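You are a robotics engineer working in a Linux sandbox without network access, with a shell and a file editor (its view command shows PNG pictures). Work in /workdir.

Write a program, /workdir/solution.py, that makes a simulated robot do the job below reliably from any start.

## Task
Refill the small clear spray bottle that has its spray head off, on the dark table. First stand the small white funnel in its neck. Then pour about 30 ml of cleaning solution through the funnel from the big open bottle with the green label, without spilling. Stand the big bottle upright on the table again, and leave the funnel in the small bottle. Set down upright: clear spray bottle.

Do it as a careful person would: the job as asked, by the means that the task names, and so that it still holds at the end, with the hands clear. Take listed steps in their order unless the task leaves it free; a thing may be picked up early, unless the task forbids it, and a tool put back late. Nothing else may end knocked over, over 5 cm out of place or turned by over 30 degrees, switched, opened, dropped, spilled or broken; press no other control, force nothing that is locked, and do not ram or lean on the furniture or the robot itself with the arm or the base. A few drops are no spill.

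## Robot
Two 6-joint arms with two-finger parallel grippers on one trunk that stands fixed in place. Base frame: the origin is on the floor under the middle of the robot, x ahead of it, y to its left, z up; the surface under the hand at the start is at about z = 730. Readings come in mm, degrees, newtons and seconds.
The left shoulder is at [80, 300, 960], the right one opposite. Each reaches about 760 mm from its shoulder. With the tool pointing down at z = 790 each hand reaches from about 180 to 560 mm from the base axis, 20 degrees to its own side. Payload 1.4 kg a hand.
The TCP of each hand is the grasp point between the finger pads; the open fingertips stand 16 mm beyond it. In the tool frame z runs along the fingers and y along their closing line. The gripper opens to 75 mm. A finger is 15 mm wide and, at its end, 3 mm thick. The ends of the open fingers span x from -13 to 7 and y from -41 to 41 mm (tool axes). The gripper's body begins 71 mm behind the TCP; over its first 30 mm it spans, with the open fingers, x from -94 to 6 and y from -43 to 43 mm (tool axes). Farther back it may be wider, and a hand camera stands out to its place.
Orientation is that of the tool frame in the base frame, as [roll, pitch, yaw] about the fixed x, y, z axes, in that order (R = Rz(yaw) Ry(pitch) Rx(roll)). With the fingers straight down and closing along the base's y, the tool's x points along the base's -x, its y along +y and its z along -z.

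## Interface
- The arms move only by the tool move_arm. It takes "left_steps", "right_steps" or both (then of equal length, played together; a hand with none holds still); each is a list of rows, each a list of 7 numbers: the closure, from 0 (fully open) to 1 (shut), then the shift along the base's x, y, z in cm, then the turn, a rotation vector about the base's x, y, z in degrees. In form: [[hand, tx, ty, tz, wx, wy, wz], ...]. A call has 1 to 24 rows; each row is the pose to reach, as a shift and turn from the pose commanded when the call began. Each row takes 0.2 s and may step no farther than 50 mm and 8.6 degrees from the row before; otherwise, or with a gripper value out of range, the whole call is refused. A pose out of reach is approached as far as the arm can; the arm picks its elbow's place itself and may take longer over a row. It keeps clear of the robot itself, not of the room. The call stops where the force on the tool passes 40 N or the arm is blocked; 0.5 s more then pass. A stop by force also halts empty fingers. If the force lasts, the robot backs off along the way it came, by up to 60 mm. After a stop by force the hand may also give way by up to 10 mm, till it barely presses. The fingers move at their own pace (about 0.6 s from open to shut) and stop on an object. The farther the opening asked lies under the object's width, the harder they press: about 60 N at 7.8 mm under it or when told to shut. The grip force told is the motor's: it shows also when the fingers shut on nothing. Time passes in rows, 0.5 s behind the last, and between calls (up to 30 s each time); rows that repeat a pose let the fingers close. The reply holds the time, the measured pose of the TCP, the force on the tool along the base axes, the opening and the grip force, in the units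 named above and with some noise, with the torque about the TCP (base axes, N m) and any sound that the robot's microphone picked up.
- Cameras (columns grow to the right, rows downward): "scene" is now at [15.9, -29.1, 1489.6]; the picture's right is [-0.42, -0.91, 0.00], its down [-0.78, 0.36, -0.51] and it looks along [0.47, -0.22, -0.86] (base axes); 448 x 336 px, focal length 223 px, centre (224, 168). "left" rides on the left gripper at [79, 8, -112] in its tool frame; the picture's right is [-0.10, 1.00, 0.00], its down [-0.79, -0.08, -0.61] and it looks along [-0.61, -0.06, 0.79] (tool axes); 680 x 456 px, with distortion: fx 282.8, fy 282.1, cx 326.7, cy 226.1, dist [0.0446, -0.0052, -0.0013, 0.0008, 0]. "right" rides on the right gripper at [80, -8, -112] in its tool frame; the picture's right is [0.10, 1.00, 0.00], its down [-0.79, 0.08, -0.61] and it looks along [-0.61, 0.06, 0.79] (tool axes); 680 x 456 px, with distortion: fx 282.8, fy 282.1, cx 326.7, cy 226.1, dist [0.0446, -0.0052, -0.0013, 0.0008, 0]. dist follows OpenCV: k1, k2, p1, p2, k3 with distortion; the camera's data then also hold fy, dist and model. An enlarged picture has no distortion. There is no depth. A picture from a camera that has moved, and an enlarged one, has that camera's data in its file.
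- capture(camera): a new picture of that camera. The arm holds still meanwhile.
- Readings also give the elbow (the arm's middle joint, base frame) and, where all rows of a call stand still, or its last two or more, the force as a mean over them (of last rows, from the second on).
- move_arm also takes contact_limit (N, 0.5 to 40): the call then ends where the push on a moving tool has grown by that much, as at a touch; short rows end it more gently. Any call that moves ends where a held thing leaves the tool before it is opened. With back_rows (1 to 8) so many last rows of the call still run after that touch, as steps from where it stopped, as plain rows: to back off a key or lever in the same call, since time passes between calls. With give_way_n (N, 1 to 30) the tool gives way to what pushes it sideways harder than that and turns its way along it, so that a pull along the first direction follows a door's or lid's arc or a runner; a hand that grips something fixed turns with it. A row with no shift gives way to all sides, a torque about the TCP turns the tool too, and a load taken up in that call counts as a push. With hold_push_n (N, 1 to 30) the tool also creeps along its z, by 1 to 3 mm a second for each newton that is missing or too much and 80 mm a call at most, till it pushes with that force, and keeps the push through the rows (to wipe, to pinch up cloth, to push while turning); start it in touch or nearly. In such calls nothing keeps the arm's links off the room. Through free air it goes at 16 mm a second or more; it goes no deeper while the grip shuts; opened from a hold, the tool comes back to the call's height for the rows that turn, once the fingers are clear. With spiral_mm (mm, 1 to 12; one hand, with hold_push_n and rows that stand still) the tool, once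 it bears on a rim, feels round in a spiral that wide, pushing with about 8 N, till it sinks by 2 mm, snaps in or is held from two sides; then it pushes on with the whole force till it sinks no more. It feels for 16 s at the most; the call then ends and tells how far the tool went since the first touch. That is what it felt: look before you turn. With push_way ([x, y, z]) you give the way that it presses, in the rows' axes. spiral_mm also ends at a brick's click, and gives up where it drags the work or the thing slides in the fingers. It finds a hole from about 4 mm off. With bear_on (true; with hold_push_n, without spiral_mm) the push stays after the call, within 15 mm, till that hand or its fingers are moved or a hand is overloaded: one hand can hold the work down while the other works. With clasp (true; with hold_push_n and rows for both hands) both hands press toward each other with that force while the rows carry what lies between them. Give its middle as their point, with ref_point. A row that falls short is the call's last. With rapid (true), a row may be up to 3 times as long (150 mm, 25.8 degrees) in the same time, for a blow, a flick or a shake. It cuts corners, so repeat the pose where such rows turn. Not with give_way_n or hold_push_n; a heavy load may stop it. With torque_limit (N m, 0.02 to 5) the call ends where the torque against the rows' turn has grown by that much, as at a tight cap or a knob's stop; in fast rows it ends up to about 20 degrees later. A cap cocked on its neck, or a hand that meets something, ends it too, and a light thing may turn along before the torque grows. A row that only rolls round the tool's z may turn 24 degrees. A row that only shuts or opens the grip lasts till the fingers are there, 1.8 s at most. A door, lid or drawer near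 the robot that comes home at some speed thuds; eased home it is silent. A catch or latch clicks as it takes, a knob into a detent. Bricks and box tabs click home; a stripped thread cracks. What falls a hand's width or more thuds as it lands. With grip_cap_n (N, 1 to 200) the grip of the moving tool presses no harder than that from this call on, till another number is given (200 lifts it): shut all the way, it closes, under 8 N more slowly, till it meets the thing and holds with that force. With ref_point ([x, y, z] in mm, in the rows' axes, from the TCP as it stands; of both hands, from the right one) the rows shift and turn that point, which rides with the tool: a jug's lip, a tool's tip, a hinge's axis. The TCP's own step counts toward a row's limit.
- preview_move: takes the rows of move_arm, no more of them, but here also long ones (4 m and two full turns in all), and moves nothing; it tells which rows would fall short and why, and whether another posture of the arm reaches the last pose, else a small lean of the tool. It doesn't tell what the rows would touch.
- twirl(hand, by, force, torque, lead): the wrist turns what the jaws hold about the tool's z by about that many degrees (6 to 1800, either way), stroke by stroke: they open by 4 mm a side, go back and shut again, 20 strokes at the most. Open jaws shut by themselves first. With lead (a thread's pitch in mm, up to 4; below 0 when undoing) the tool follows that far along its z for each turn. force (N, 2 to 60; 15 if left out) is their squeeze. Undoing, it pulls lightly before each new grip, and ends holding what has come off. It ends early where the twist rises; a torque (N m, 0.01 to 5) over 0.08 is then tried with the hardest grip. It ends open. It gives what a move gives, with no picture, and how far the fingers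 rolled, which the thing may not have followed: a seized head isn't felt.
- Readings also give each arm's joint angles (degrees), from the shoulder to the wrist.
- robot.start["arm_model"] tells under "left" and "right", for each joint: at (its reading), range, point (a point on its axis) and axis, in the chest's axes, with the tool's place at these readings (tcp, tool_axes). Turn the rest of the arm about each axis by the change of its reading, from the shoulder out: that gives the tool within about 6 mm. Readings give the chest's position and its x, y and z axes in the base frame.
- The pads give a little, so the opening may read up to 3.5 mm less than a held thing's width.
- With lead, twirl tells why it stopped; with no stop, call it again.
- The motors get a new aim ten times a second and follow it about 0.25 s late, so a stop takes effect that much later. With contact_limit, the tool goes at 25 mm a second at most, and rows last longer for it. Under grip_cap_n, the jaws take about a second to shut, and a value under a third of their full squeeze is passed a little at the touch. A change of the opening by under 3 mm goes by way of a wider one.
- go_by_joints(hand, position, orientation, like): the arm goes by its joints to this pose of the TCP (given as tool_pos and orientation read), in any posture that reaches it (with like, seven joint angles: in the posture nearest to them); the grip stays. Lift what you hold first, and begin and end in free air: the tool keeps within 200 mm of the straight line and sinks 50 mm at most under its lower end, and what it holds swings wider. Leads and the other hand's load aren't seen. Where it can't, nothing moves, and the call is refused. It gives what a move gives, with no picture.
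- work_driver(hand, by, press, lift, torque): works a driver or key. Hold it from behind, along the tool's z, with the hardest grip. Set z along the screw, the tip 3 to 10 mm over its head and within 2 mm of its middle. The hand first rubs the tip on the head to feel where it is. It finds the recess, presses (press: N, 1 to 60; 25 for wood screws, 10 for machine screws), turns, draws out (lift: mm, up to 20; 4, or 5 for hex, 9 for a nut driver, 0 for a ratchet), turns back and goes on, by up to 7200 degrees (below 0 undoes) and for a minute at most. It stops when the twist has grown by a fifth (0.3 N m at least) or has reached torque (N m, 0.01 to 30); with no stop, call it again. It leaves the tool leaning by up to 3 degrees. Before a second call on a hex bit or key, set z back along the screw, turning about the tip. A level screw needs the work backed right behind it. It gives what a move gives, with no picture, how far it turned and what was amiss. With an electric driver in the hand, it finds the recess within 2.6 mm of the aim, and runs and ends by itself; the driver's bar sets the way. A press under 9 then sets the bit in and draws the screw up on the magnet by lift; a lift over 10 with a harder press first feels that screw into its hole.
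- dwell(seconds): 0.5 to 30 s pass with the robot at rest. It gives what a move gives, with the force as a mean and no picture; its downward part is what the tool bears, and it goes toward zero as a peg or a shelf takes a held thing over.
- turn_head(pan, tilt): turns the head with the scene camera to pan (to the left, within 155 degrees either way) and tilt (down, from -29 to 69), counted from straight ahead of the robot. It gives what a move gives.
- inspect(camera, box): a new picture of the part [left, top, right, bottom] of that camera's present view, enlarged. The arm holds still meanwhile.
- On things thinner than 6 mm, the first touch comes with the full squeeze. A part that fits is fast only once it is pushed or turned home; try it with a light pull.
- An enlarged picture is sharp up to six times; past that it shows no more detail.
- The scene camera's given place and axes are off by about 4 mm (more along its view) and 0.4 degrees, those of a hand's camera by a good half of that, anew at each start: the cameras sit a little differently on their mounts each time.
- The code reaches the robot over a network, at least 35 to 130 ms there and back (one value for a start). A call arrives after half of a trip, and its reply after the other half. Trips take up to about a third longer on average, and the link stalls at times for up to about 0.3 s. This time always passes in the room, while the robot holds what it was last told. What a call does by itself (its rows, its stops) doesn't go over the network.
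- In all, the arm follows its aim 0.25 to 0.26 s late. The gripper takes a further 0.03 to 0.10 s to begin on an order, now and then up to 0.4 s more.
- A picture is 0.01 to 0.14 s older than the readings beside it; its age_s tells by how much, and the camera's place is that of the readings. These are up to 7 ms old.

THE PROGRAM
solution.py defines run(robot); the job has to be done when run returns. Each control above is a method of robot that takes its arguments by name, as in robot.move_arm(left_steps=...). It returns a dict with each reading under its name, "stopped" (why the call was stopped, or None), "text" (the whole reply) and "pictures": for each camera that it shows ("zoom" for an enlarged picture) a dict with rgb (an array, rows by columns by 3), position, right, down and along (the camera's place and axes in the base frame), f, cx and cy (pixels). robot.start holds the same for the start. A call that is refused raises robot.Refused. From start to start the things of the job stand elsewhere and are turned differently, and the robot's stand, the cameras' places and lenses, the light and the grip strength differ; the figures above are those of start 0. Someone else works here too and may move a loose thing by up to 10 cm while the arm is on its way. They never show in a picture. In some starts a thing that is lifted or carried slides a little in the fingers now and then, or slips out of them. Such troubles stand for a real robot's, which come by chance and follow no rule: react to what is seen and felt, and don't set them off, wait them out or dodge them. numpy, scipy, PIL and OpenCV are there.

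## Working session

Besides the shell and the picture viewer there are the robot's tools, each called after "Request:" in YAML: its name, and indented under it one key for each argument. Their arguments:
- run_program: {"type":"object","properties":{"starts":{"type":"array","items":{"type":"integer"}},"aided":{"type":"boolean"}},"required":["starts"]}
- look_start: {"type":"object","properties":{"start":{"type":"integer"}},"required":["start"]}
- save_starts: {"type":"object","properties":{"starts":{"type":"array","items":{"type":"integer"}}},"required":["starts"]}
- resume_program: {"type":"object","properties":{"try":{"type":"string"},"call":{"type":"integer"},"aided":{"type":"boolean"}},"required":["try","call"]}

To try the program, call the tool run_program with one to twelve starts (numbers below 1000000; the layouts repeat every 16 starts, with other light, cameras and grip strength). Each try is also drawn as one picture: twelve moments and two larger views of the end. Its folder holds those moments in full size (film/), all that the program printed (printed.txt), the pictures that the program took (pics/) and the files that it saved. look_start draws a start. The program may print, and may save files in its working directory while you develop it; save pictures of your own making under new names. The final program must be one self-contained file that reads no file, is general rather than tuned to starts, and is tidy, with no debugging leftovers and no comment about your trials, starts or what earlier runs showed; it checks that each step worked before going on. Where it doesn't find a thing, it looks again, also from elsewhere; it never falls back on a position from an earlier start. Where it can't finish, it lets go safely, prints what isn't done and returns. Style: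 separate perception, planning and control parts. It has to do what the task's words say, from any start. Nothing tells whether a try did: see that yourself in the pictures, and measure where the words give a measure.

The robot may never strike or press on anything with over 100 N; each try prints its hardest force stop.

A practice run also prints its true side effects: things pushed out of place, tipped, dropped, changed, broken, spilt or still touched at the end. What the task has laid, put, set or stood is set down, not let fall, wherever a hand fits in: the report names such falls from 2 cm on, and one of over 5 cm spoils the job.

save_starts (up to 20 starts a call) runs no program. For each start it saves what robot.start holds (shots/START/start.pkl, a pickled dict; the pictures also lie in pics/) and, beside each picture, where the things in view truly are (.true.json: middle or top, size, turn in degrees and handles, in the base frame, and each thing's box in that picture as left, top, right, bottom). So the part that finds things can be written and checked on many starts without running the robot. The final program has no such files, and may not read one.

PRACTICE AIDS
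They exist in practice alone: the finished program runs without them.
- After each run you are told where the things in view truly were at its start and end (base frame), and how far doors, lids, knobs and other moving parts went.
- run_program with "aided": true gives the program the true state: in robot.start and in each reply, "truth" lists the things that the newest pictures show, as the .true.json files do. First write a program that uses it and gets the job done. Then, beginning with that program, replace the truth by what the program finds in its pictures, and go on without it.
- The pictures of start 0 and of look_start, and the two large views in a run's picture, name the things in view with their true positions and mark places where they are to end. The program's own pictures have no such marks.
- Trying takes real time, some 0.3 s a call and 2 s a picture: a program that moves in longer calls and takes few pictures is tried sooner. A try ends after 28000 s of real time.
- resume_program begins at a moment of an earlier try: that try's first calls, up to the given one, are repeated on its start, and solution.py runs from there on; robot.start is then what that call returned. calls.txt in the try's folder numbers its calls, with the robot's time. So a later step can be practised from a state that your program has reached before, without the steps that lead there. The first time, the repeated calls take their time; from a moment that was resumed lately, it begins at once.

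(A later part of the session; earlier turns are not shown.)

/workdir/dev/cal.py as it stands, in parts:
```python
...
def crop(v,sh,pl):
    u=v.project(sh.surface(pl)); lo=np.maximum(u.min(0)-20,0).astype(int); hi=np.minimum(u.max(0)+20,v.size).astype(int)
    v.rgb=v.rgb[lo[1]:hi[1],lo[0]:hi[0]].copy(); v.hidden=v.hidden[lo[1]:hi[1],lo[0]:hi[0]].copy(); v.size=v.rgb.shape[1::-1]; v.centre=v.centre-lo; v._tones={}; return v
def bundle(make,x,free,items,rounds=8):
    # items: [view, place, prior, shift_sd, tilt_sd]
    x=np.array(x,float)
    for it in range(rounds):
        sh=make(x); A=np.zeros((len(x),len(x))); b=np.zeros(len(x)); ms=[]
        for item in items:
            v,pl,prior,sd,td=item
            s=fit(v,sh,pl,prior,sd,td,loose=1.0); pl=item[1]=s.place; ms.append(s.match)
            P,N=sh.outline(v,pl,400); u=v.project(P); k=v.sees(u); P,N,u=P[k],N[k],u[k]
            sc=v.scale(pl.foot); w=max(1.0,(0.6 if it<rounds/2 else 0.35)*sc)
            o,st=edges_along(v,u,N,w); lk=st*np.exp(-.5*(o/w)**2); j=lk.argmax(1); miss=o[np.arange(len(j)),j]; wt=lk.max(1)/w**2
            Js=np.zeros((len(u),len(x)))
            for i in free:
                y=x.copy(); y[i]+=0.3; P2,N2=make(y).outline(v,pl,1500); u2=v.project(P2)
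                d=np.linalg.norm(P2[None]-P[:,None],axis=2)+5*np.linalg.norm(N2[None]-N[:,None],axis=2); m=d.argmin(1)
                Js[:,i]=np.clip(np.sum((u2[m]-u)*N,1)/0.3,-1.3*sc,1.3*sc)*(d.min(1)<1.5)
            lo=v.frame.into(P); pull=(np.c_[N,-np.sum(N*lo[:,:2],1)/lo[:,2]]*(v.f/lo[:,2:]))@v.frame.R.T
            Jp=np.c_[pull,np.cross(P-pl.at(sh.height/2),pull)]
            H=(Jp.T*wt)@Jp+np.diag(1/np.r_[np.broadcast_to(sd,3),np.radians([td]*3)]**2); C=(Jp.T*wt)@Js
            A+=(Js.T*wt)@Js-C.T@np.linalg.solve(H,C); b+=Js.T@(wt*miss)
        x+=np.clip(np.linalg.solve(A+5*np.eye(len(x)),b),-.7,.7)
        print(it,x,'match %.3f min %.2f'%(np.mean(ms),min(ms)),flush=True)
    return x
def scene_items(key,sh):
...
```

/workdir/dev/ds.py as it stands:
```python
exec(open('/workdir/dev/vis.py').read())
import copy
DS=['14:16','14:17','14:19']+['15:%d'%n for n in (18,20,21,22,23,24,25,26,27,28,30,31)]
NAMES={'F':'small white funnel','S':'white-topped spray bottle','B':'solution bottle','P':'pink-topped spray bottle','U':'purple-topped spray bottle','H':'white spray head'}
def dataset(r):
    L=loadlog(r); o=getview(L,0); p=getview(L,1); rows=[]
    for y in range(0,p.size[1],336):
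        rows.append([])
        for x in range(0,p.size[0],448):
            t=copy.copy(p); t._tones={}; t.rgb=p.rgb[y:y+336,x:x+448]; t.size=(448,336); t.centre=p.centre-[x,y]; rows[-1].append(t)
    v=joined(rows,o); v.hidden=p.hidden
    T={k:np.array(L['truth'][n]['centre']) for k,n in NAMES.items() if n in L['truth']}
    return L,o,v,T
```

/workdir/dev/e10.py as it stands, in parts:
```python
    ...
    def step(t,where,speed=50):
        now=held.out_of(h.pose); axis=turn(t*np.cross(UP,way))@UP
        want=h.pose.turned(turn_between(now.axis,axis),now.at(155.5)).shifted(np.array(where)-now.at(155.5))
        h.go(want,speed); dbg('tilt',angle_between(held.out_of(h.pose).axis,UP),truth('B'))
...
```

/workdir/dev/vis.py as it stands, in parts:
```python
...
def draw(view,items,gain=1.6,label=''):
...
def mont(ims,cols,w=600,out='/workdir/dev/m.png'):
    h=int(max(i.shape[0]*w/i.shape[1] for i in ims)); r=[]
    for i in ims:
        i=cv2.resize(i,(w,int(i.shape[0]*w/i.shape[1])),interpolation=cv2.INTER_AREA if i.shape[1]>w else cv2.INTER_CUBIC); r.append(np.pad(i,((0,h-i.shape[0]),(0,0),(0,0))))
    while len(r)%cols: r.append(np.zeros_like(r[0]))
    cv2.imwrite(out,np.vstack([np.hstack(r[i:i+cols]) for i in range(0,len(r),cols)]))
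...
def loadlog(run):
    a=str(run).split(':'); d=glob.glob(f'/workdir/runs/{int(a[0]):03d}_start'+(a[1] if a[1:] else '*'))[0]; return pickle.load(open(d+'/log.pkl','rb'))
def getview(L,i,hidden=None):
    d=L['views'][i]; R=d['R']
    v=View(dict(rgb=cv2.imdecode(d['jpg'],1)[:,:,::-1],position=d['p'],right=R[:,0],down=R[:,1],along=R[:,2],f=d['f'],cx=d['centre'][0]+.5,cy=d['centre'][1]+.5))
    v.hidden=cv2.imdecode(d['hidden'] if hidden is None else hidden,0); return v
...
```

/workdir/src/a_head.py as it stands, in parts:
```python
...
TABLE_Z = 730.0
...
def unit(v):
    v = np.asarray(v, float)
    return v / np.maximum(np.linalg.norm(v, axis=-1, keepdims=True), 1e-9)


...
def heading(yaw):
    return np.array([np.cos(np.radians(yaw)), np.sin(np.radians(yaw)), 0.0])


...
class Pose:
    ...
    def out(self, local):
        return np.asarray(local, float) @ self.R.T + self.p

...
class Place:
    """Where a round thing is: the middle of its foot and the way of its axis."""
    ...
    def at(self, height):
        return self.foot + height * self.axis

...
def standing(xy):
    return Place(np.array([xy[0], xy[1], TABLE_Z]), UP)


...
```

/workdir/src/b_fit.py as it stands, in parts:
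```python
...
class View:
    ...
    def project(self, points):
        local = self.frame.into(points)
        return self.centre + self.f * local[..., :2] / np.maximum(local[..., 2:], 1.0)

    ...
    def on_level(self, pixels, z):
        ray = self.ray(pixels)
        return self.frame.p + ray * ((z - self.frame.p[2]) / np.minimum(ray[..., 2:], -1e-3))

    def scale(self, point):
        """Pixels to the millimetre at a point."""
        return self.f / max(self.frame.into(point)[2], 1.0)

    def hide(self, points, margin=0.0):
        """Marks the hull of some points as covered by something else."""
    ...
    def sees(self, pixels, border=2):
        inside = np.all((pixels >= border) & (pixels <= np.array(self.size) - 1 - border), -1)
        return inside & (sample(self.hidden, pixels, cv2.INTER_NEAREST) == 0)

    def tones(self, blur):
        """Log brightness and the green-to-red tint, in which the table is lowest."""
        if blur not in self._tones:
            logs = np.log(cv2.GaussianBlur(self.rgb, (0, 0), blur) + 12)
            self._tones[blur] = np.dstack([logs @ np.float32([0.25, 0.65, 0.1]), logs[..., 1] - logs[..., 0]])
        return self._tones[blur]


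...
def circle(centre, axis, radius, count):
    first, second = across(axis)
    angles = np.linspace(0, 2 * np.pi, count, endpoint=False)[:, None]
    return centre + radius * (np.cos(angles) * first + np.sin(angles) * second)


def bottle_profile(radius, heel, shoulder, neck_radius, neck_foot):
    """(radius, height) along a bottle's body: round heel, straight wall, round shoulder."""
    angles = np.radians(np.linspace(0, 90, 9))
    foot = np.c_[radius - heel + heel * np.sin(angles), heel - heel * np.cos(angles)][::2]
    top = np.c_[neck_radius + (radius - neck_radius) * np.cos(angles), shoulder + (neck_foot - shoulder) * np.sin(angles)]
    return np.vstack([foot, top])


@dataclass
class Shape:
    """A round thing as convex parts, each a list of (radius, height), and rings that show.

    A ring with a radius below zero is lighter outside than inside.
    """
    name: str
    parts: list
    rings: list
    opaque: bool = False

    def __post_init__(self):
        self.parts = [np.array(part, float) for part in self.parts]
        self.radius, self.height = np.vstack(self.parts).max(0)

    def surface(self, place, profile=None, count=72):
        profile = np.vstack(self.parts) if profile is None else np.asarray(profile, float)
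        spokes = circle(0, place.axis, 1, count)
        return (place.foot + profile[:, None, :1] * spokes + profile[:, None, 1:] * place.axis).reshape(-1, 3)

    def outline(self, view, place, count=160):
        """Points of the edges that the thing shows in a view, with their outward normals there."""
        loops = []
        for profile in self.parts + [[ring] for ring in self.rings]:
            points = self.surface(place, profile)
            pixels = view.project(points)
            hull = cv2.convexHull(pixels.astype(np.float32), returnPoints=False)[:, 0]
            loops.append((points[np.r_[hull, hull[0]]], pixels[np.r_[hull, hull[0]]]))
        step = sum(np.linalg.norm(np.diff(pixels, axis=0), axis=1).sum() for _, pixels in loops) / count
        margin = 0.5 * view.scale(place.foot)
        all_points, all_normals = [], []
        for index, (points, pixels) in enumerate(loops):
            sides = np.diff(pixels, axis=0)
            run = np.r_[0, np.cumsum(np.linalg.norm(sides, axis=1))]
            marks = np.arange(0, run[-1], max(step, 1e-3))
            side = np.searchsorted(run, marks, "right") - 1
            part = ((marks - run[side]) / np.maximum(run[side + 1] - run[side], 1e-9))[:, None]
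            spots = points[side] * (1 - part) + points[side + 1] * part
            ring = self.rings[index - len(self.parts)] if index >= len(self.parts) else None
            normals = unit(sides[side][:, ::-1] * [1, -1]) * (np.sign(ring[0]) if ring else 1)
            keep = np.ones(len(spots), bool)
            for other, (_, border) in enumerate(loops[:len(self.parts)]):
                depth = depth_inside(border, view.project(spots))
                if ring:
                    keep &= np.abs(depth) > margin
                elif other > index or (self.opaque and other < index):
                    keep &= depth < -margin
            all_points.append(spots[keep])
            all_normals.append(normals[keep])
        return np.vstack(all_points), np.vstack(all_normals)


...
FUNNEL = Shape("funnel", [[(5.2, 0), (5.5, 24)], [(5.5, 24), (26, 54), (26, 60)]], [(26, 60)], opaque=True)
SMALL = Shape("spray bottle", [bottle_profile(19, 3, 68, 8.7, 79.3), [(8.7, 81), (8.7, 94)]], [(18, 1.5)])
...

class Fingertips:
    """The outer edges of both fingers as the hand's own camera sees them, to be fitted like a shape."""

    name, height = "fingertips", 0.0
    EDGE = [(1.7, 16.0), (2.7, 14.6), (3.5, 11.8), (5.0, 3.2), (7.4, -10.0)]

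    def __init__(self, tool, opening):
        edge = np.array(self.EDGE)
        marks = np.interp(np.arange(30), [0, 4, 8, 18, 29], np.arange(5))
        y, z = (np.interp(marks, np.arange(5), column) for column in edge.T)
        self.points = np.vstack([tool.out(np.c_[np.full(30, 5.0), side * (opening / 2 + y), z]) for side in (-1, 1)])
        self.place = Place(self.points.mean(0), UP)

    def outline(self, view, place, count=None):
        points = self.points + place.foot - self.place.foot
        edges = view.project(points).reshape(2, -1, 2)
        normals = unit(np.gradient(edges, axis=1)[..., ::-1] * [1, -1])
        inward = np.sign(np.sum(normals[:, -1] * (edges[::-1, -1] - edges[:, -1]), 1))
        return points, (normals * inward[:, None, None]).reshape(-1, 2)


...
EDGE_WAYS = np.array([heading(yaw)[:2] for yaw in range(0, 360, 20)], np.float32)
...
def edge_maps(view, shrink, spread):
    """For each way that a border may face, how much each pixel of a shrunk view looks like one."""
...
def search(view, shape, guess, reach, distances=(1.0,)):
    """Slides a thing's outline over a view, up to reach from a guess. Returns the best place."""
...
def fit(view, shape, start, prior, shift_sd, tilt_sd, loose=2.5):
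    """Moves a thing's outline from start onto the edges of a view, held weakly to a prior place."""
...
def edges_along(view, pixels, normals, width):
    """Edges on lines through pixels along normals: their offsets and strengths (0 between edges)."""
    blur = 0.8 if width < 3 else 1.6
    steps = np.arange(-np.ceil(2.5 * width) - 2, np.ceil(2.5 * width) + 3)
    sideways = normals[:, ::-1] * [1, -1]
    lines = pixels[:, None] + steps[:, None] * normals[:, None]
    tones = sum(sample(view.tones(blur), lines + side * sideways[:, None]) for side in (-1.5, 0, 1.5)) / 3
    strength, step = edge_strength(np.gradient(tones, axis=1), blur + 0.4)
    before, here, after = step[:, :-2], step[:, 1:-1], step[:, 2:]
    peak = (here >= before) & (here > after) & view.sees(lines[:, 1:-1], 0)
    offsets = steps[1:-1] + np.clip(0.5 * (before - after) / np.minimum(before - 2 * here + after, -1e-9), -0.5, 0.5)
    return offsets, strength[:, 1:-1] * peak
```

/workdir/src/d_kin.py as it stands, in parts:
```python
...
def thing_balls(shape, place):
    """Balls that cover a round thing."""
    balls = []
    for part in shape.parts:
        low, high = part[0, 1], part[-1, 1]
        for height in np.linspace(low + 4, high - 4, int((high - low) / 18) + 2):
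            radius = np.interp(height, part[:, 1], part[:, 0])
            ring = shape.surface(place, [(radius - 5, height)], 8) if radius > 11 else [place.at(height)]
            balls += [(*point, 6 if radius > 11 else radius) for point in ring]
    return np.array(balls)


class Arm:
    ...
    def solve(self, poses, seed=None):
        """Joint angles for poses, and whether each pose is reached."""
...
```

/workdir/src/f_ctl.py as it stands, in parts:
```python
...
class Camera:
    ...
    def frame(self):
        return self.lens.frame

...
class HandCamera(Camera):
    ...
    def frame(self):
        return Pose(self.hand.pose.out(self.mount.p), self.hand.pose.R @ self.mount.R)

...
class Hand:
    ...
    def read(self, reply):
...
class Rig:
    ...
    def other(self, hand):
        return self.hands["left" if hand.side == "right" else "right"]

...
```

View /workdir/dev/m.png

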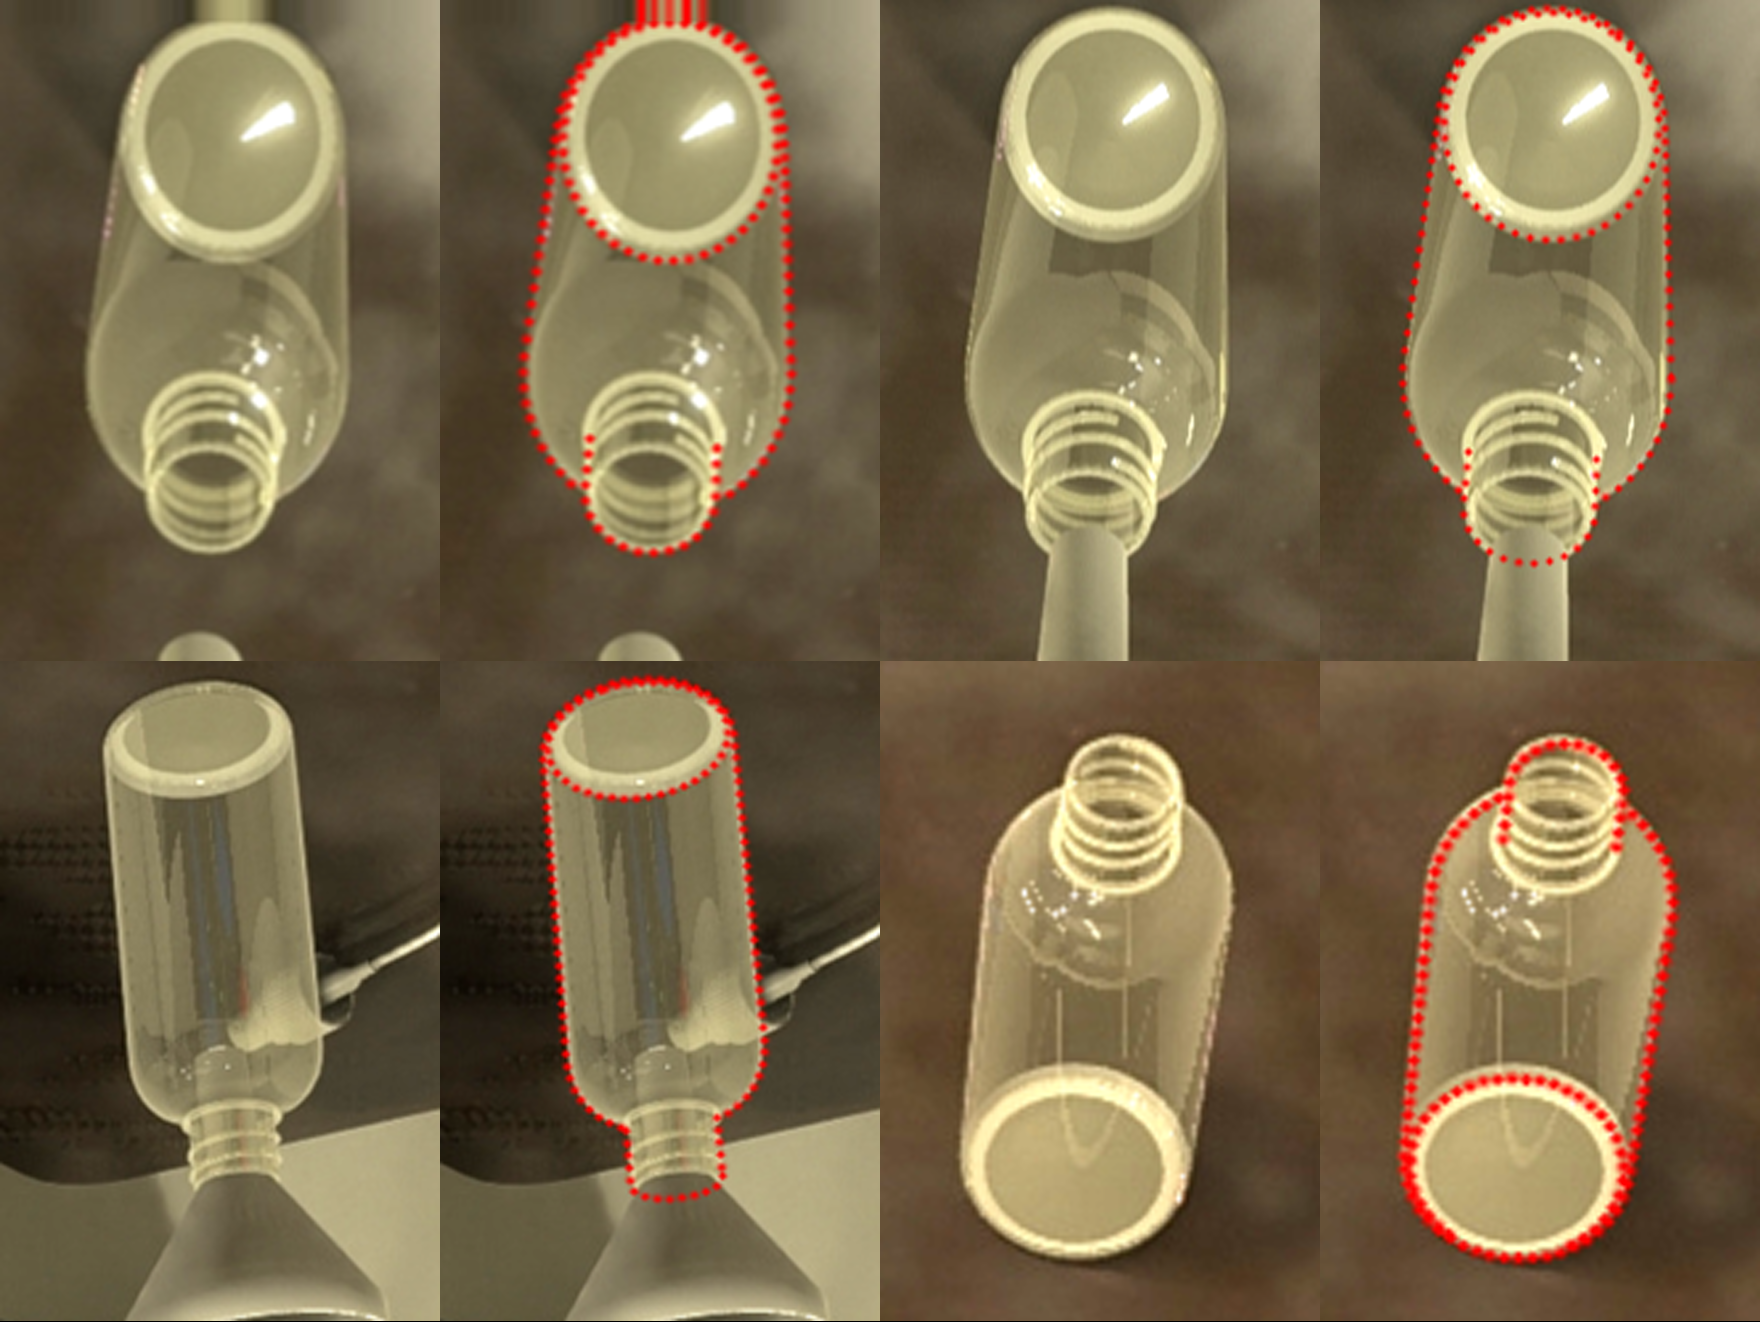

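```bash
cd /workdir; python3 - <<'E'
s=open('src/b_fit.py').read()
s=s.replace('''    before, here, after = step[:, :-2]''','''    step = step * np.exp(tones[..., 0])
    before, here, after = step[:, :-2]''')
open('src/b_fit.py','w').write(s)
s=open('dev/cal.py').read()
s=s.replace("x+=np.clip(np.linalg.solve(A+5*np.eye(len(x)),b),-.7,.7)","x+=0.6*np.clip(np.linalg.solve(A+20*np.eye(len(x)),b),-.7,.7)")
s+='''
def run_items(run,idx,sh):
    L=loadlog(run); out=[]
    for i in idx:
        F=L['fits'][i]; v=getview(L,F['view'],F['hidden']); pl=Place(F['foot'],F['axis']); out.append([crop(v,sh,pl),pl,pl,15,4])
    return out
'''
open('dev/cal.py','w').write(s)
E
cat > /tmp/a.py <<'E'
exec(open('/workdir/dev/cal.py').read())
def make(x): return Shape('spray bottle',[bottle_profile(x[0],x[1],x[2],8.7,x[3]),[(x[4],x[5]),(x[6],x[7]),(x[8],x[9])]],[(x[10],x[11]),(-x[12],x[13])])
x=[19.1,4,68,80,9.9,80.5,9.2,91.5,8.8,94,18,1,14.8,1]
sh=make(x); items=scene_items('S',sh)+run_items(6,(9,11,13,15,17),sh)
L=loadlog(12); v=getview(L,0); v.hidden[:]=0; S=standing([318,-72]); pl=fit(v,SMALL,search(v,SMALL,S,25,[.97,1,1.03]),S,15,4).place
v.hide(FUNNEL.surface(Place(pl.at(68),pl.axis),FUNNEL.parts[1])); items.append([crop(v,sh,pl),pl,pl,15,4])
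x=bundle(make,x,[0,1,2,3,4,5,6,7,8,10,11,12,13],items,8); sh=make(x)
for it in items: print(it[1].foot-it[2].foot,end='')
mont([draw(items[i][0],[(sh,items[i][1],(0,0,255))]) for i in (0,8,10,12,14,17)],6,320)
E
cat > /tmp/b.py <<'E'
exec(open('/workdir/dev/cal.py').read())
def make(x): return Shape('f',[[(x[0],0),(x[1],x[2])],[(x[1],x[2]),(x[3],x[4]),(x[5],x[6])]],[(x[7],x[8])],opaque=True)
x=[5.2,5.5,24,26,54,26,60,26,60]
sh=make(x); items=scene_items('F',sh)+run_items(6,(1,2,3,4,5,7,8),sh)
x=bundle(make,x,[0,1,2,3,4,5,7,8],items,6); sh=make(x)
for it in items: print(it[1].foot-it[2].foot,end='')
ims=[draw(items[i][0],[(sh,items[i][1],(0,0,255))]) for i in (0,8,10,-7,-4,-1)]
def make(x): return Shape('b',[bottle_profile(x[0],x[1],x[2],10.5,x[3]),[(x[4],x[5]),(x[6],x[7]),(x[8],x[9])]],[])
x=[32,4,119,139.5,11.8,141,11,153,10.5,155.5]
sh=make(x); items=scene_items('B',sh)+run_items(8,(1,2,3,4),sh)
x=bundle(make,x,[0,1,2,3,4,5,6,7,8],items,6); sh=make(x)
for it in items: print(it[1].foot-it[2].foot,end='')
ims+=[draw(items[i][0],[(sh,items[i][1],(0,0,255))]) for i in (0,8,10,-4,-3,-1)]
mont(ims,6,320,'/workdir/dev/m2.png')
E
export OMP_NUM_THREADS=1; python3 /tmp/a.py > /tmp/a.out 2>&1 & python3 /tmp/b.py; wait; echo; cat /tmp/a.out; python3 -c "
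import cv2,numpy as np
cv2.imwrite('/workdir/dev/m.png',np.vstack([cv2.imread('/workdir/dev/m.png'),cv2.imread('/workdir/dev/m2.png')]))"
```

```text
0 [ 5.13  5.71 23.96 25.94 53.68 26.1  60.   26.23 59.92] match 0.900 min 0.72
1 [ 5.09  5.82 23.95 25.83 53.46 26.13 60.   26.37 59.99] match 0.921 min 0.78
2 [ 5.1   5.88 23.93 25.74 53.3  26.15 60.   26.47 60.08] match 0.929 min 0.82
3 [ 5.15  5.86 23.92 25.72 53.27 26.17 60.   26.49 60.28] match 0.926 min 0.80
4 [ 5.17  5.86 23.9  25.7  53.2  26.18 60.   26.45 60.23] match 0.924 min 0.82
5 [ 5.19  5.85 23.89 25.69 53.17 26.19 60.   26.48 60.31] match 0.924 min 0.82
[2.54 1.38 0.79][-2.8   0.38  0.04][ 0.01 -5.28 -2.18][-5.9   4.61 -1.21][ 6.18 -1.71  1.43][1.24 4.21 2.83][ 0.7   0.74 -4.58][-1.29  2.71  0.43][-1.59  2.9   5.31][2.22 7.41 0.22][-1.21  1.55 -1.91][-0.63 -4.25  1.58][ 0.77  0.42 -1.83][ 0.59  0.26 -1.06][ 0.63  0.31 -0.73][ 0.79  0.41 -0.56][ 0.77  0.41 -0.55][ 1.84  0.95 -0.96][ 2.25  1.16 -1.05]0 [ 32.04   4.42 118.74 139.43  11.88 140.74  11.02 153.01  10.44 155.5 ] match 0.851 min 0.50
1 [ 32.01   4.84 118.55 139.39  11.89 140.62  11.01 153.02  10.38 155.5 ] match 0.857 min 0.52
2 [ 31.99   5.17 118.41 139.39  11.89 140.55  11.01 153.03  10.35 155.5 ] match 0.857 min 0.52
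3 [ 32.     5.44 118.32 139.39  11.89 140.52  11.02 153.04  10.33 155.5 ] match 0.857 min 0.51
4 [ 31.99   5.64 118.27 139.41  11.89 140.51  11.02 153.05  10.32 155.5 ] match 0.856 min 0.49
5 [ 32.     5.75 118.23 139.45  11.89 140.52  11.02 153.06  10.34 155.5 ] match 0.856 min 0.49
[1.93 1.31 2.42][-3.84 -0.77  0.83][ 1.12 -6.57 -2.51][-6.55  3.33 -2.87][ 8.64 -2.91  6.14][0.6  2.25 4.65][ 0.17 -0.35 -8.29][-1.26  2.23  0.06][-0.08  3.25  6.51][5.01 7.14 0.77][-2.37  0.68 -1.84][ 0.12 -6.33  0.42][-3.44 -0.99  0.14][-0.2   0.05 -0.4 ][-0.55  0.14 -0.11][ 0.81 -0.01 -0.39]
0 [19.14  4.34 68.   80.    9.92 80.53  9.15 91.49  8.75 94.   18.15  0.93 14.89  0.93] match 0.897 min 0.70
1 [19.16  4.55 68.   80.01  9.92 80.55  9.11 91.49  8.74 94.   18.2   1.04 14.92  0.94] match 0.902 min 0.71
2 [19.16  4.72 68.   80.01  9.92 80.58  9.09 91.49  8.73 94.   18.19  1.18 14.93  0.97] match 0.907 min 0.73
3 [19.16  4.82 68.02 80.04  9.92 80.61  9.07 91.48  8.73 94.   18.24  1.14 14.93  0.98] match 0.909 min 0.75
4 [19.17  4.87 67.97 80.02  9.92 80.63  9.08 91.47  8.72 94.   18.16  1.25 14.93  0.97] match 0.914 min 0.74
5 [19.17  4.93 67.97 80.06  9.91 80.69  9.06 91.47  8.73 94.   18.19  1.16 14.93  0.98] match 0.908 min 0.75
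6 [19.17  4.98 67.94 80.05  9.91 80.67  9.07 91.46  8.72 94.   18.13  1.29 14.93  1.  ] match 0.913 min 0.74
7 [19.17  5.01 67.95 80.09  9.92 80.71  9.06 91.45  8.73 94.   18.17  1.2  14.93  1.01] match 0.908 min 0.75
[2.35 1.39 1.11][-4.87  0.15  1.38][-1.02 -4.95 -0.26][-6.91  5.07 -0.11][ 7.55 -2.6   1.81][1.01 3.54 3.05][-0.81  0.79 -5.79][-1.95  3.02  1.05][-1.6   2.36  5.85][0.26 5.46 0.78][-3.19  1.74 -0.85][-0.94 -4.61  1.31][ 1.31  0.82 -5.39][ 1.35  0.82 -4.71][ 1.4   0.82 -5.  ][ 1.51  0.86 -5.31][ 1.65  0.96 -5.62][-0.59 -1.51 -1.12]
```

View /workdir/dev/m.png

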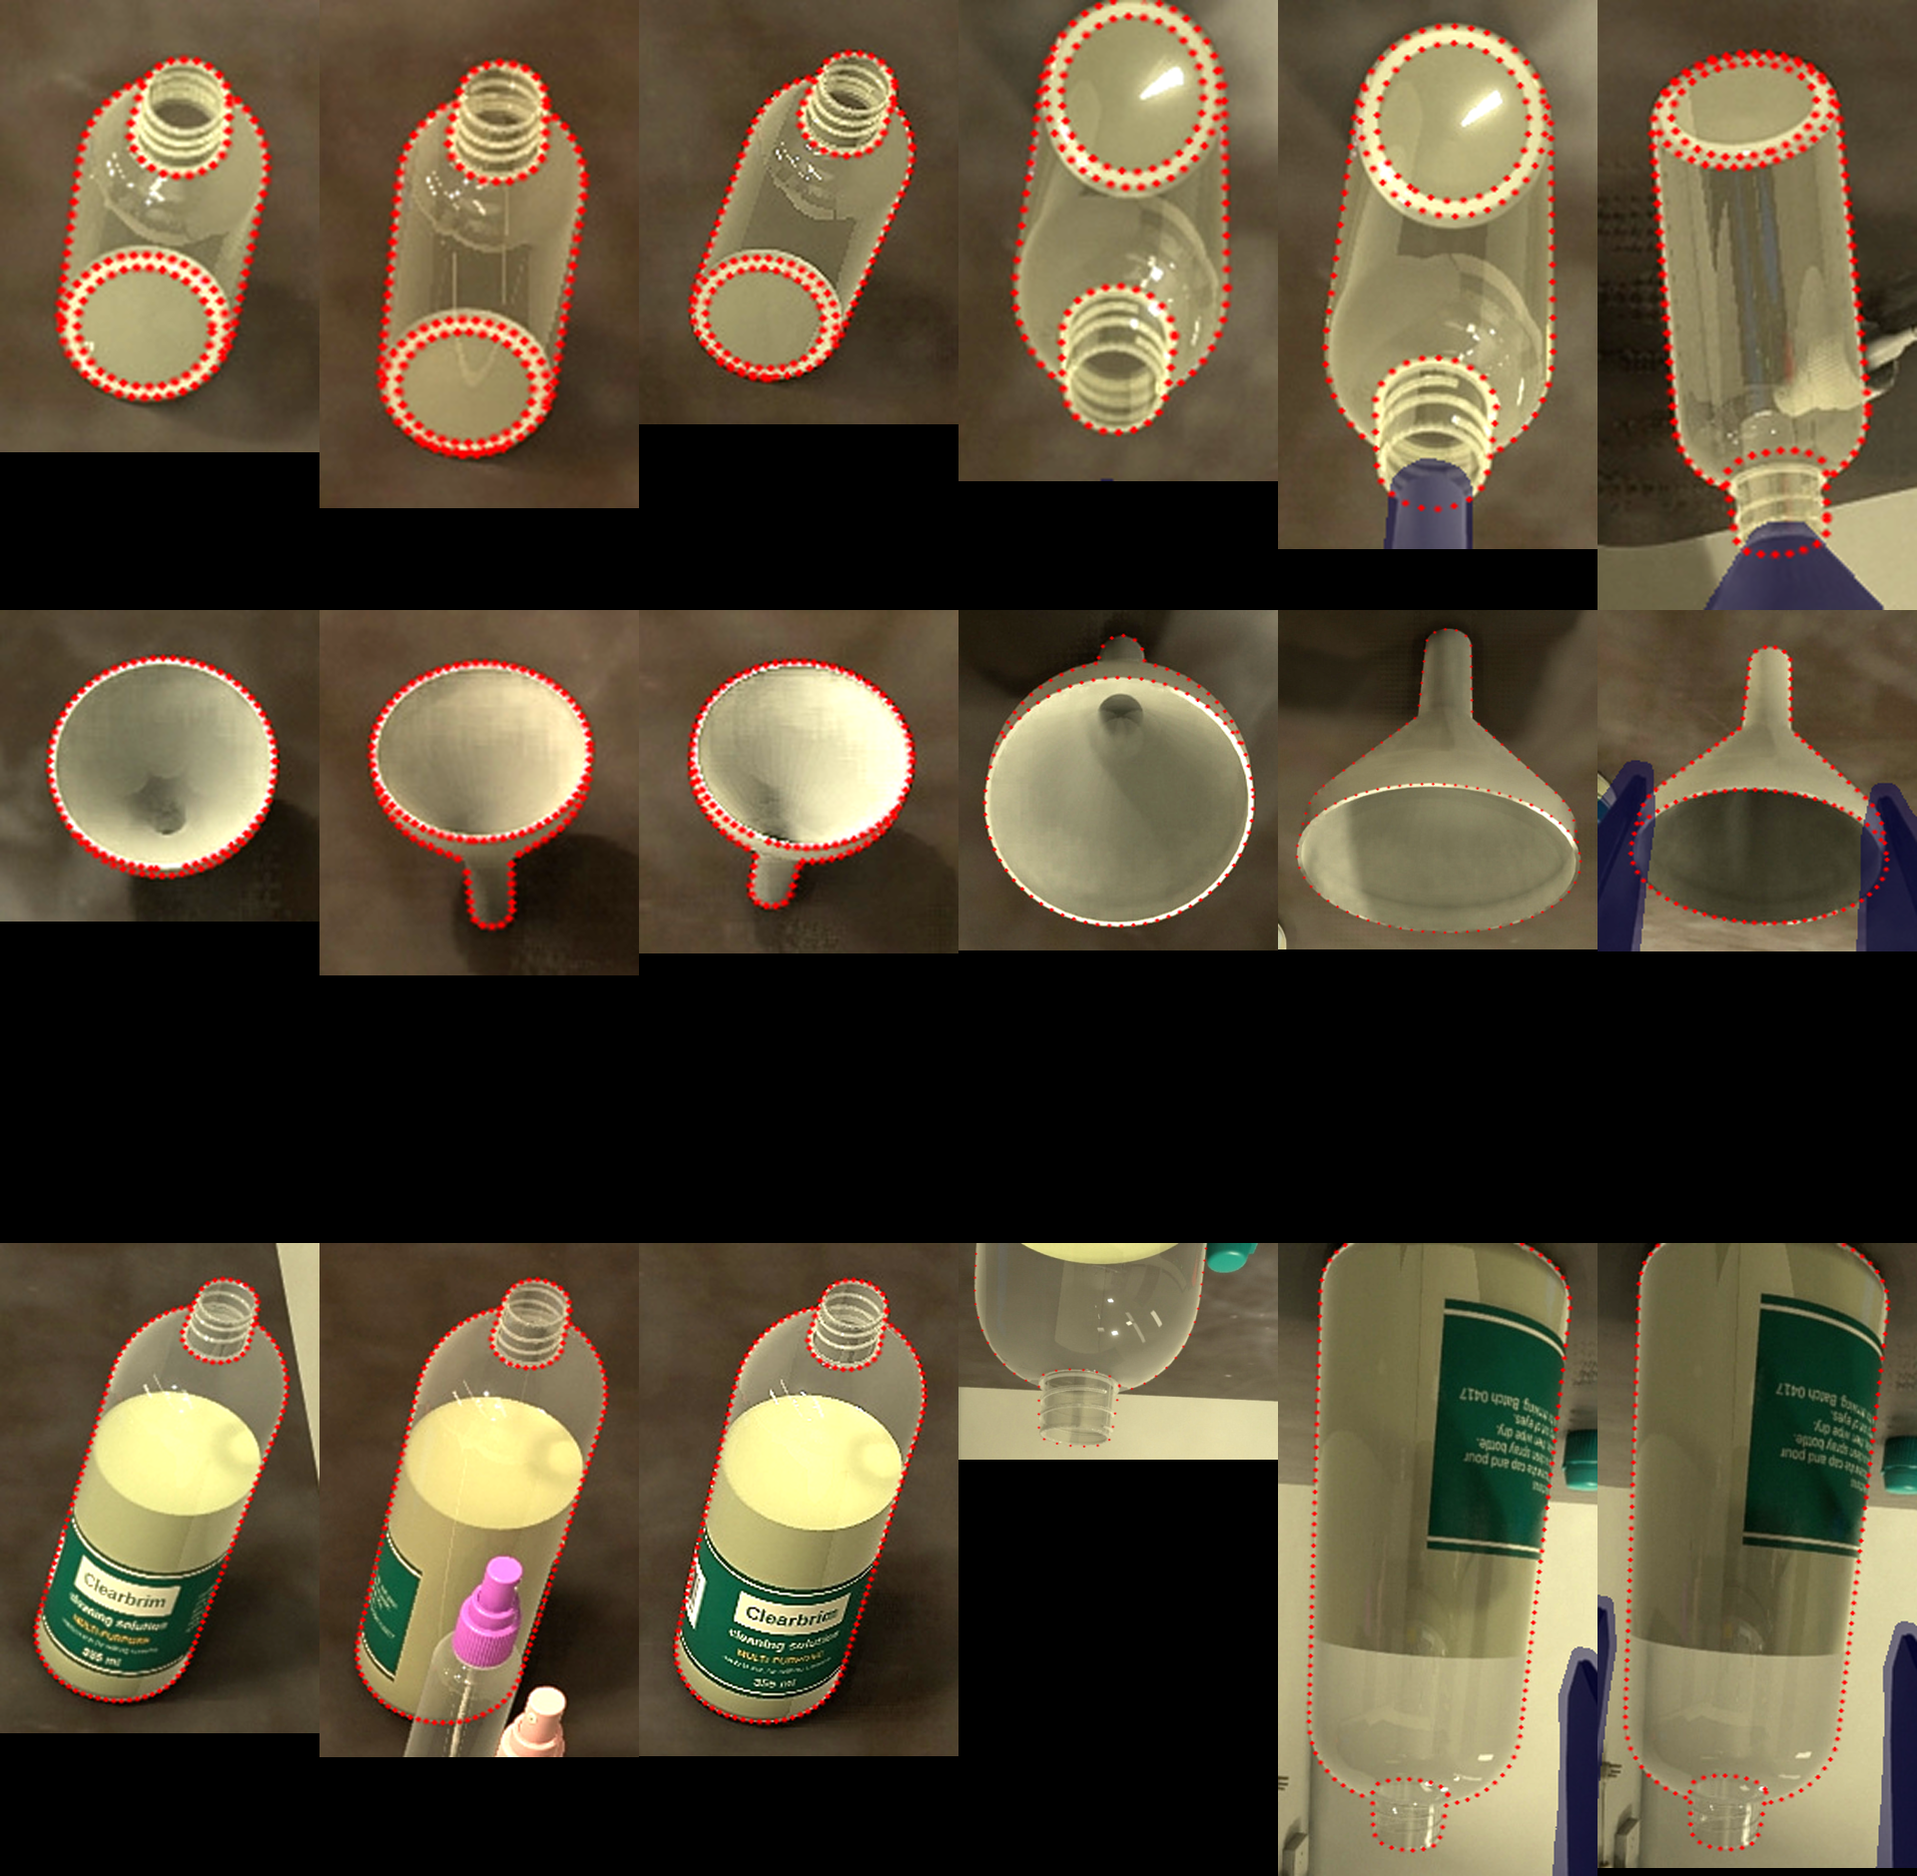

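```bash
cd /workdir; python3 - <<'E'
s=open('src/b_fit.py').read()
old=s[s.index('@dataclass\nclass Shape:'):s.index('class Fingertips:')]
new='''class Shape:
    """A round thing as convex parts from its foot up; seen from above, a part hides those below it.

    A part is a profile of (radius, height) and the rings that show on it.
    A ring with a radius below zero is lighter outside than inside.
    """

    def __init__(self, name, *parts):
        self.name = name
        self.parts = [(np.array(profile, float), rings) for profile, rings in parts]
        self.profile = np.vstack([profile for profile, _ in self.parts])
        self.radius, self.height = self.profile.max(0)

    def surface(self, place, profile=None, count=12):
        profile = self.profile if profile is None else np.asarray(profile, float)
        spokes = circle(0, place.axis, 1, count)
        return (place.foot + profile[:, None, :1] * spokes + profile[:, None, 1:] * place.axis).reshape(-1, 3)

    def loop(self, view, place, profile):
        """The closed border of a convex piece in a view, as points and as pixels."""
        points = self.surface(place, profile, 72)
        pixels = view.project(points)
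        hull = cv2.convexHull(pixels.astype(np.float32), returnPoints=False)[:, 0]
        return points[np.r_[hull, hull[0]]], pixels[np.r_[hull, hull[0]]]

    def outline(self, view, place, count=160):
        """Points of the edges that the thing shows in a view, with their outward normals there."""
        borders = [self.loop(view, place, profile) for profile, _ in self.parts]
        loops = [(index, None, *border) for index, border in enumerate(borders)]
        loops += [(index, ring, *self.loop(view, place, [ring])) for index, (_, rings) in enumerate(self.parts) for ring in rings]
        step = sum(np.linalg.norm(np.diff(loop[3], axis=0), axis=1).sum() for loop in loops) / count
        margin = 0.5 * view.scale(place.foot)
        all_points, all_normals = [], []
        for index, ring, points, pixels in loops:
            sides = np.diff(pixels, axis=0)
            run = np.r_[0, np.cumsum(np.linalg.norm(sides, axis=1))]
            marks = np.arange(0, run[-1], max(step, 1e-3))
            side = np.searchsorted(run, marks, "right") - 1
            part = ((marks - run[side]) / np.maximum(run[side + 1] - run[side], 1e-9))[:, None]
            spots = points[side] * (1 - part) + points[side + 1] * part
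            normals = unit(sides[side][:, ::-1] * [1, -1]) * (np.sign(ring[0]) if ring else 1)
            keep = np.abs(depth_inside(borders[index][1], view.project(spots))) > (margin if ring else -1)
            for _, border in borders[index + 1:]:
                keep &= depth_inside(border, view.project(spots)) < -margin
            all_points.append(spots[keep])
            all_normals.append(normals[keep])
        return np.vstack(all_points), np.vstack(all_normals)

    def hide(self, view, place, margin=1.0):
        for profile, _ in self.parts:
            view.hide(self.surface(place, profile, 24), margin)


def depth_inside(border, points):
    """How far flat points lie inside a closed convex border (below zero outside)."""
    normals = unit(np.diff(border, axis=0)[:, ::-1] * [1, -1])
    return np.min(np.sum(border[:-1] * normals, 1) - points @ normals.T, axis=-1)


SEAT = 68.0  # height of the funnel's tip in the spray bottle
SMALL_BODY = (bottle_profile(19.15, 5, 68, 8.7, 80), [(18.2, 1.2), (-14.9, 1.0)])
CONE = np.array([(5.8, 24), (25.7, 53.2), (26.15, 60)])

FUNNEL = Shape("funnel", ([(5.2, 0), (5.8, 24)], []), (CONE, [(26.3, 60)]))
SMALL = Shape("spray bottle", SMALL_BODY, ([(9.9, 80.7), (9.1, 91.5), (8.7, 94)], []))
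READY = Shape("spray bottle with the funnel", SMALL_BODY, (CONE + [0, SEAT], [(26.3, 60 + SEAT)]))
BIG = Shape("solution bottle", (bottle_profile(32, 5.7, 118.2, 10.5, 139.5), []), ([(11.9, 140.5), (11, 153), (10.35, 155.5)], []))
CAPPED = Shape("capped bottle", (bottle_profile(16, 3, 69, 8.5, 78), [(15, 1.5)]), ([(10.5, 80), (10.5, 93), (5.5, 113)], []))


'''
s=s.replace(old,new)
s=s.replace('''@dataclass
class Sighting:
    """A fitted place, the share of the outline in sight and the share of that found as edges."""
    place: Place
    seen: float
    match: float
''','''@dataclass
class Sighting:
    """A fitted place, the share of the outline in sight and the share of that found as edges."""
    place: Place
    seen: float
    match: float

    @property
    def good(self):
        return self.seen > 0.25 and self.match > 0.6


def locate(view, shape, guess, reach):
    """Finds a thing that lies within reach of a guess and leans a few degrees from it at most."""
    count = int(reach / np.linalg.norm(guess.at(shape.height / 2) - view.frame.p) / 0.035)
    start = search(view, shape, guess, reach, 1 + 0.03 * np.arange(-count, count + 1))
    sightings = [fit(view, shape, start, guess, max(reach / 2, 5), 4, loose) for loose in (2.0, 5.0)]
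    return max(sightings, key=lambda sighting: sighting.match)
''')
open('src/b_fit.py','w').write(s)
s=open('src/d_kin.py').read()
s=s.replace("    for part in shape.parts:\n        low, high","    for part, _ in shape.parts:\n        low, high")
open('src/d_kin.py','w').write(s)
E
cat > src/c_survey.py <<'E'


def closed_hull(points):
    hull = cv2.approxPolyDP(cv2.convexHull(np.asarray(points, np.float32)), 6.0, True)
    hull = cv2.convexHull(hull)[:, 0].astype(float)
    return np.vstack([hull, hull[:1]])


def table_outline(overview):
    """The closed border (x, y) of the dark table top as far as it shows."""
    bright = overview.tones(1.0)[..., 0]
    free = overview.hidden == 0
    dark_level, light_level = np.percentile(bright[free], [12, 92])
    dark = ndimage.binary_opening((bright < 0.66 * dark_level + 0.34 * light_level) & free, iterations=3)
    labels, _ = ndimage.label(dark)
    rows, columns = np.nonzero(labels == 1 + np.argmax(np.bincount(labels[dark], minlength=2)[1:]))
    return closed_hull(overview.on_level(np.c_[columns, rows], TABLE_Z)[:, :2])


def scan_table(view, maps, shape, spots, count):
    """The best few places for a thing that stands on the table near some spots, 40 mm apart."""
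    steps = np.arange(-20, 20, 2.5)
    shifts = np.stack(np.meshgrid(steps, steps, [0.0]), -1).reshape(-1, 3)
    found = []
    for spot in spots:
        points, normals = shape.outline(view, standing(spot), 80)
        pixels = np.round(view.project(points + shifts[:, None])).astype(int)
        u, v = np.clip(pixels, 0, np.array(view.size) - 1).transpose(2, 0, 1)
        scores = maps[np.argmax(normals @ EDGE_WAYS.T, 1), v, u].mean(1)
        found.append((scores.max(), spot + shifts[np.argmax(scores), :2]))
    best = []
    for _, spot in sorted(found, key=lambda pair: -pair[0]):
        if len(best) < count and all(np.linalg.norm(spot - other.foot[:2]) > 15 for other in best):
            best.append(standing(spot))
    return best


def standing_things(view, spots, shapes):
    """(shape, place) of what stands near some spots. The best match claims its part of the view first."""
    maps = edge_maps(view, 1.0, 3)
    rows, columns = np.nonzero(maps.max(0)[::4, ::4] > 0.75)
    edges = view.on_level(4 * np.c_[columns, rows], TABLE_Z + 40)[:, :2]
    spots = [spot for spot in spots if np.sum(np.linalg.norm(edges - spot, axis=1) < 55) > 3]
    trials = [(shape, fit(view, shape, place, place, [5, 5, 2], 1.0, 2.0))
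              for shape in shapes for place in scan_table(view, maps, shape, spots, 6 if shape is CAPPED else 3)]
    things = []
    for shape, first in sorted(trials, key=lambda trial: -trial[1].match * min(trial[1].seen + 0.3, 1)):
        if first.match > 0.5 and (shape is CAPPED or all(shape is not other for other, _ in things)):
            sighting = fit(view, shape, first.place, first.place, [5, 5, 2], 1.0, 1.0)
            if sighting.seen > 0.45 and sighting.match > 0.6:
                things.append((shape, standing(sighting.place.foot)))
                shape.hide(view, sighting.place, 2.0)
    return things


def litter(view, table):
    """Spots (x, y) where something light or coloured lies on the table."""
    tones = view.tones(1.5)[::3, ::3]
    plain = ndimage.median_filter(tones[::4, ::4], (13, 13, 1))
    odd = tones - cv2.resize(plain, tones.shape[1::-1])
    rows, columns = np.nonzero(((odd[..., 0] > 0.7) | (np.abs(odd[..., 1]) > 0.3)) & (view.hidden[::3, ::3] == 0))
    spots = view.on_level(3 * np.c_[columns, rows], TABLE_Z + 12)[:, :2]
    cells, counts = np.unique(np.round(spots[depth_inside(table, spots) > 12] / 14), axis=0, return_counts=True)
    return 14 * cells[counts > 3]
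E
cat > dev/t10.py <<'E'
exec(open('/workdir/dev/ds.py').read())
ims=[]
for r in DS:
    L,o,v,T=dataset(r); t0=time.time()
    hull=table_outline(o); tb=L['truth']['dark table']; n=heading(-45 if abs(abs(tb['yaw'])-180)>5 else -90)[:2]
    over=(hull@n).max()-(np.array(tb['top'][:2])@n+600)
    spots=np.array([[x,y] for x in range(170,900,40) for y in range(-460,470,40)],float)
    spots=spots[(depth_inside(hull,spots)>-20)&v.sees(v.project(np.c_[spots,np.full(len(spots),770)]))]
    th=standing_things(v,spots,(FUNNEL,SMALL,READY,BIG,CAPPED)); out=[]
    for sh,pl in th:
        d={k:np.linalg.norm(t[:2]-pl.foot[:2]) for k,t in T.items()}; k=min(d,key=d.get)
        out.append('%s:%s%3.0f'%(sh.name[:3]+sh.name[-1],k if d[k]<40 else '-',min(d[k],99)))
    lt=litter(v,hull)
    im=draw(v,[],1.3); cv2.polylines(im,[v.project(np.c_[hull,np.full(len(hull),730)]).astype(np.int32)],True,(0,0,255),3); ims.append(im)
    for p in lt: cv2.circle(im,tuple(v.project(np.r_[p,742]).astype(int)),8,(0,255,0),2)
    print(r,'over %.0f'%over,len(lt),'%.1fs'%(time.time()-t0),' | '.join(out))
mont(ims[::2],4,480)
E
python3 dev/t10.py
```

```text
14:16 over 24 211 10.3s spre:S  4 | sole:B  4 | cape:U  6 | cape:P  5 | funl:F  4
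14:17 over 11 222 9.8s sole:B  8 | spre:S  7 | cape:U  8 | cape:P  7 | funl:F  7
14:19 over 18 18 6.3s sole:B  7 | cape:U  7 | spre:S  6 | cape:P  6 | funl:F  7
15:18 over 15 218 11.6s spre:S  3 | sole:B  3 | cape:P  4 | funl:F  4 | cape:U  4
15:20 over 16 103 11.1s cape:U  3 | sole:B  3 | spre:S  4 | cape:P  3 | funl:F  3
15:21 over 24 226 9.9s spre:S  5 | cape:P  6 | cape:U  5 | sole:B  7 | funl:F  5
15:22 over 18 231 9.0s funl:F  7 | spre:S  8 | sole:B  9 | cape:U  9 | cape:P  9
15:23 over 25 279 9.4s funl:F  8 | sole:B 12 | spre:S  9 | cape:U 12 | cape:P 11
15:24 over 19 234 8.6s spre:S  4 | sole:B  3 | funl:F  5 | cape:P  4 | cape:U  5
15:25 over 13 228 9.3s spre:S  3 | cape:U  4 | cape:P  4 | funl:F  1 | sole:B  3
15:26 over 37 221 8.5s cape:P  3 | spre:S  3 | sole:B  2 | cape:- 57 | funl:F  3
15:27 over 21 209 9.9s sole:B  4 | spre:S  2 | funl:F  3 | cape:P  4
15:28 over 17 19 6.0s spre:S  6 | sole:B 10 | cape:U  8 | cape:P  7 | funl:F  9
15:30 over 15 222 9.7s sole:B  3 | cape:U  5 | spre:S  4 | cape:P  5 | funl:F  3
15:31 over 24 223 8.4s sole:B  6 | spre:S  5 | cape:P  6 | cape:U  6 | funl:F  5
```

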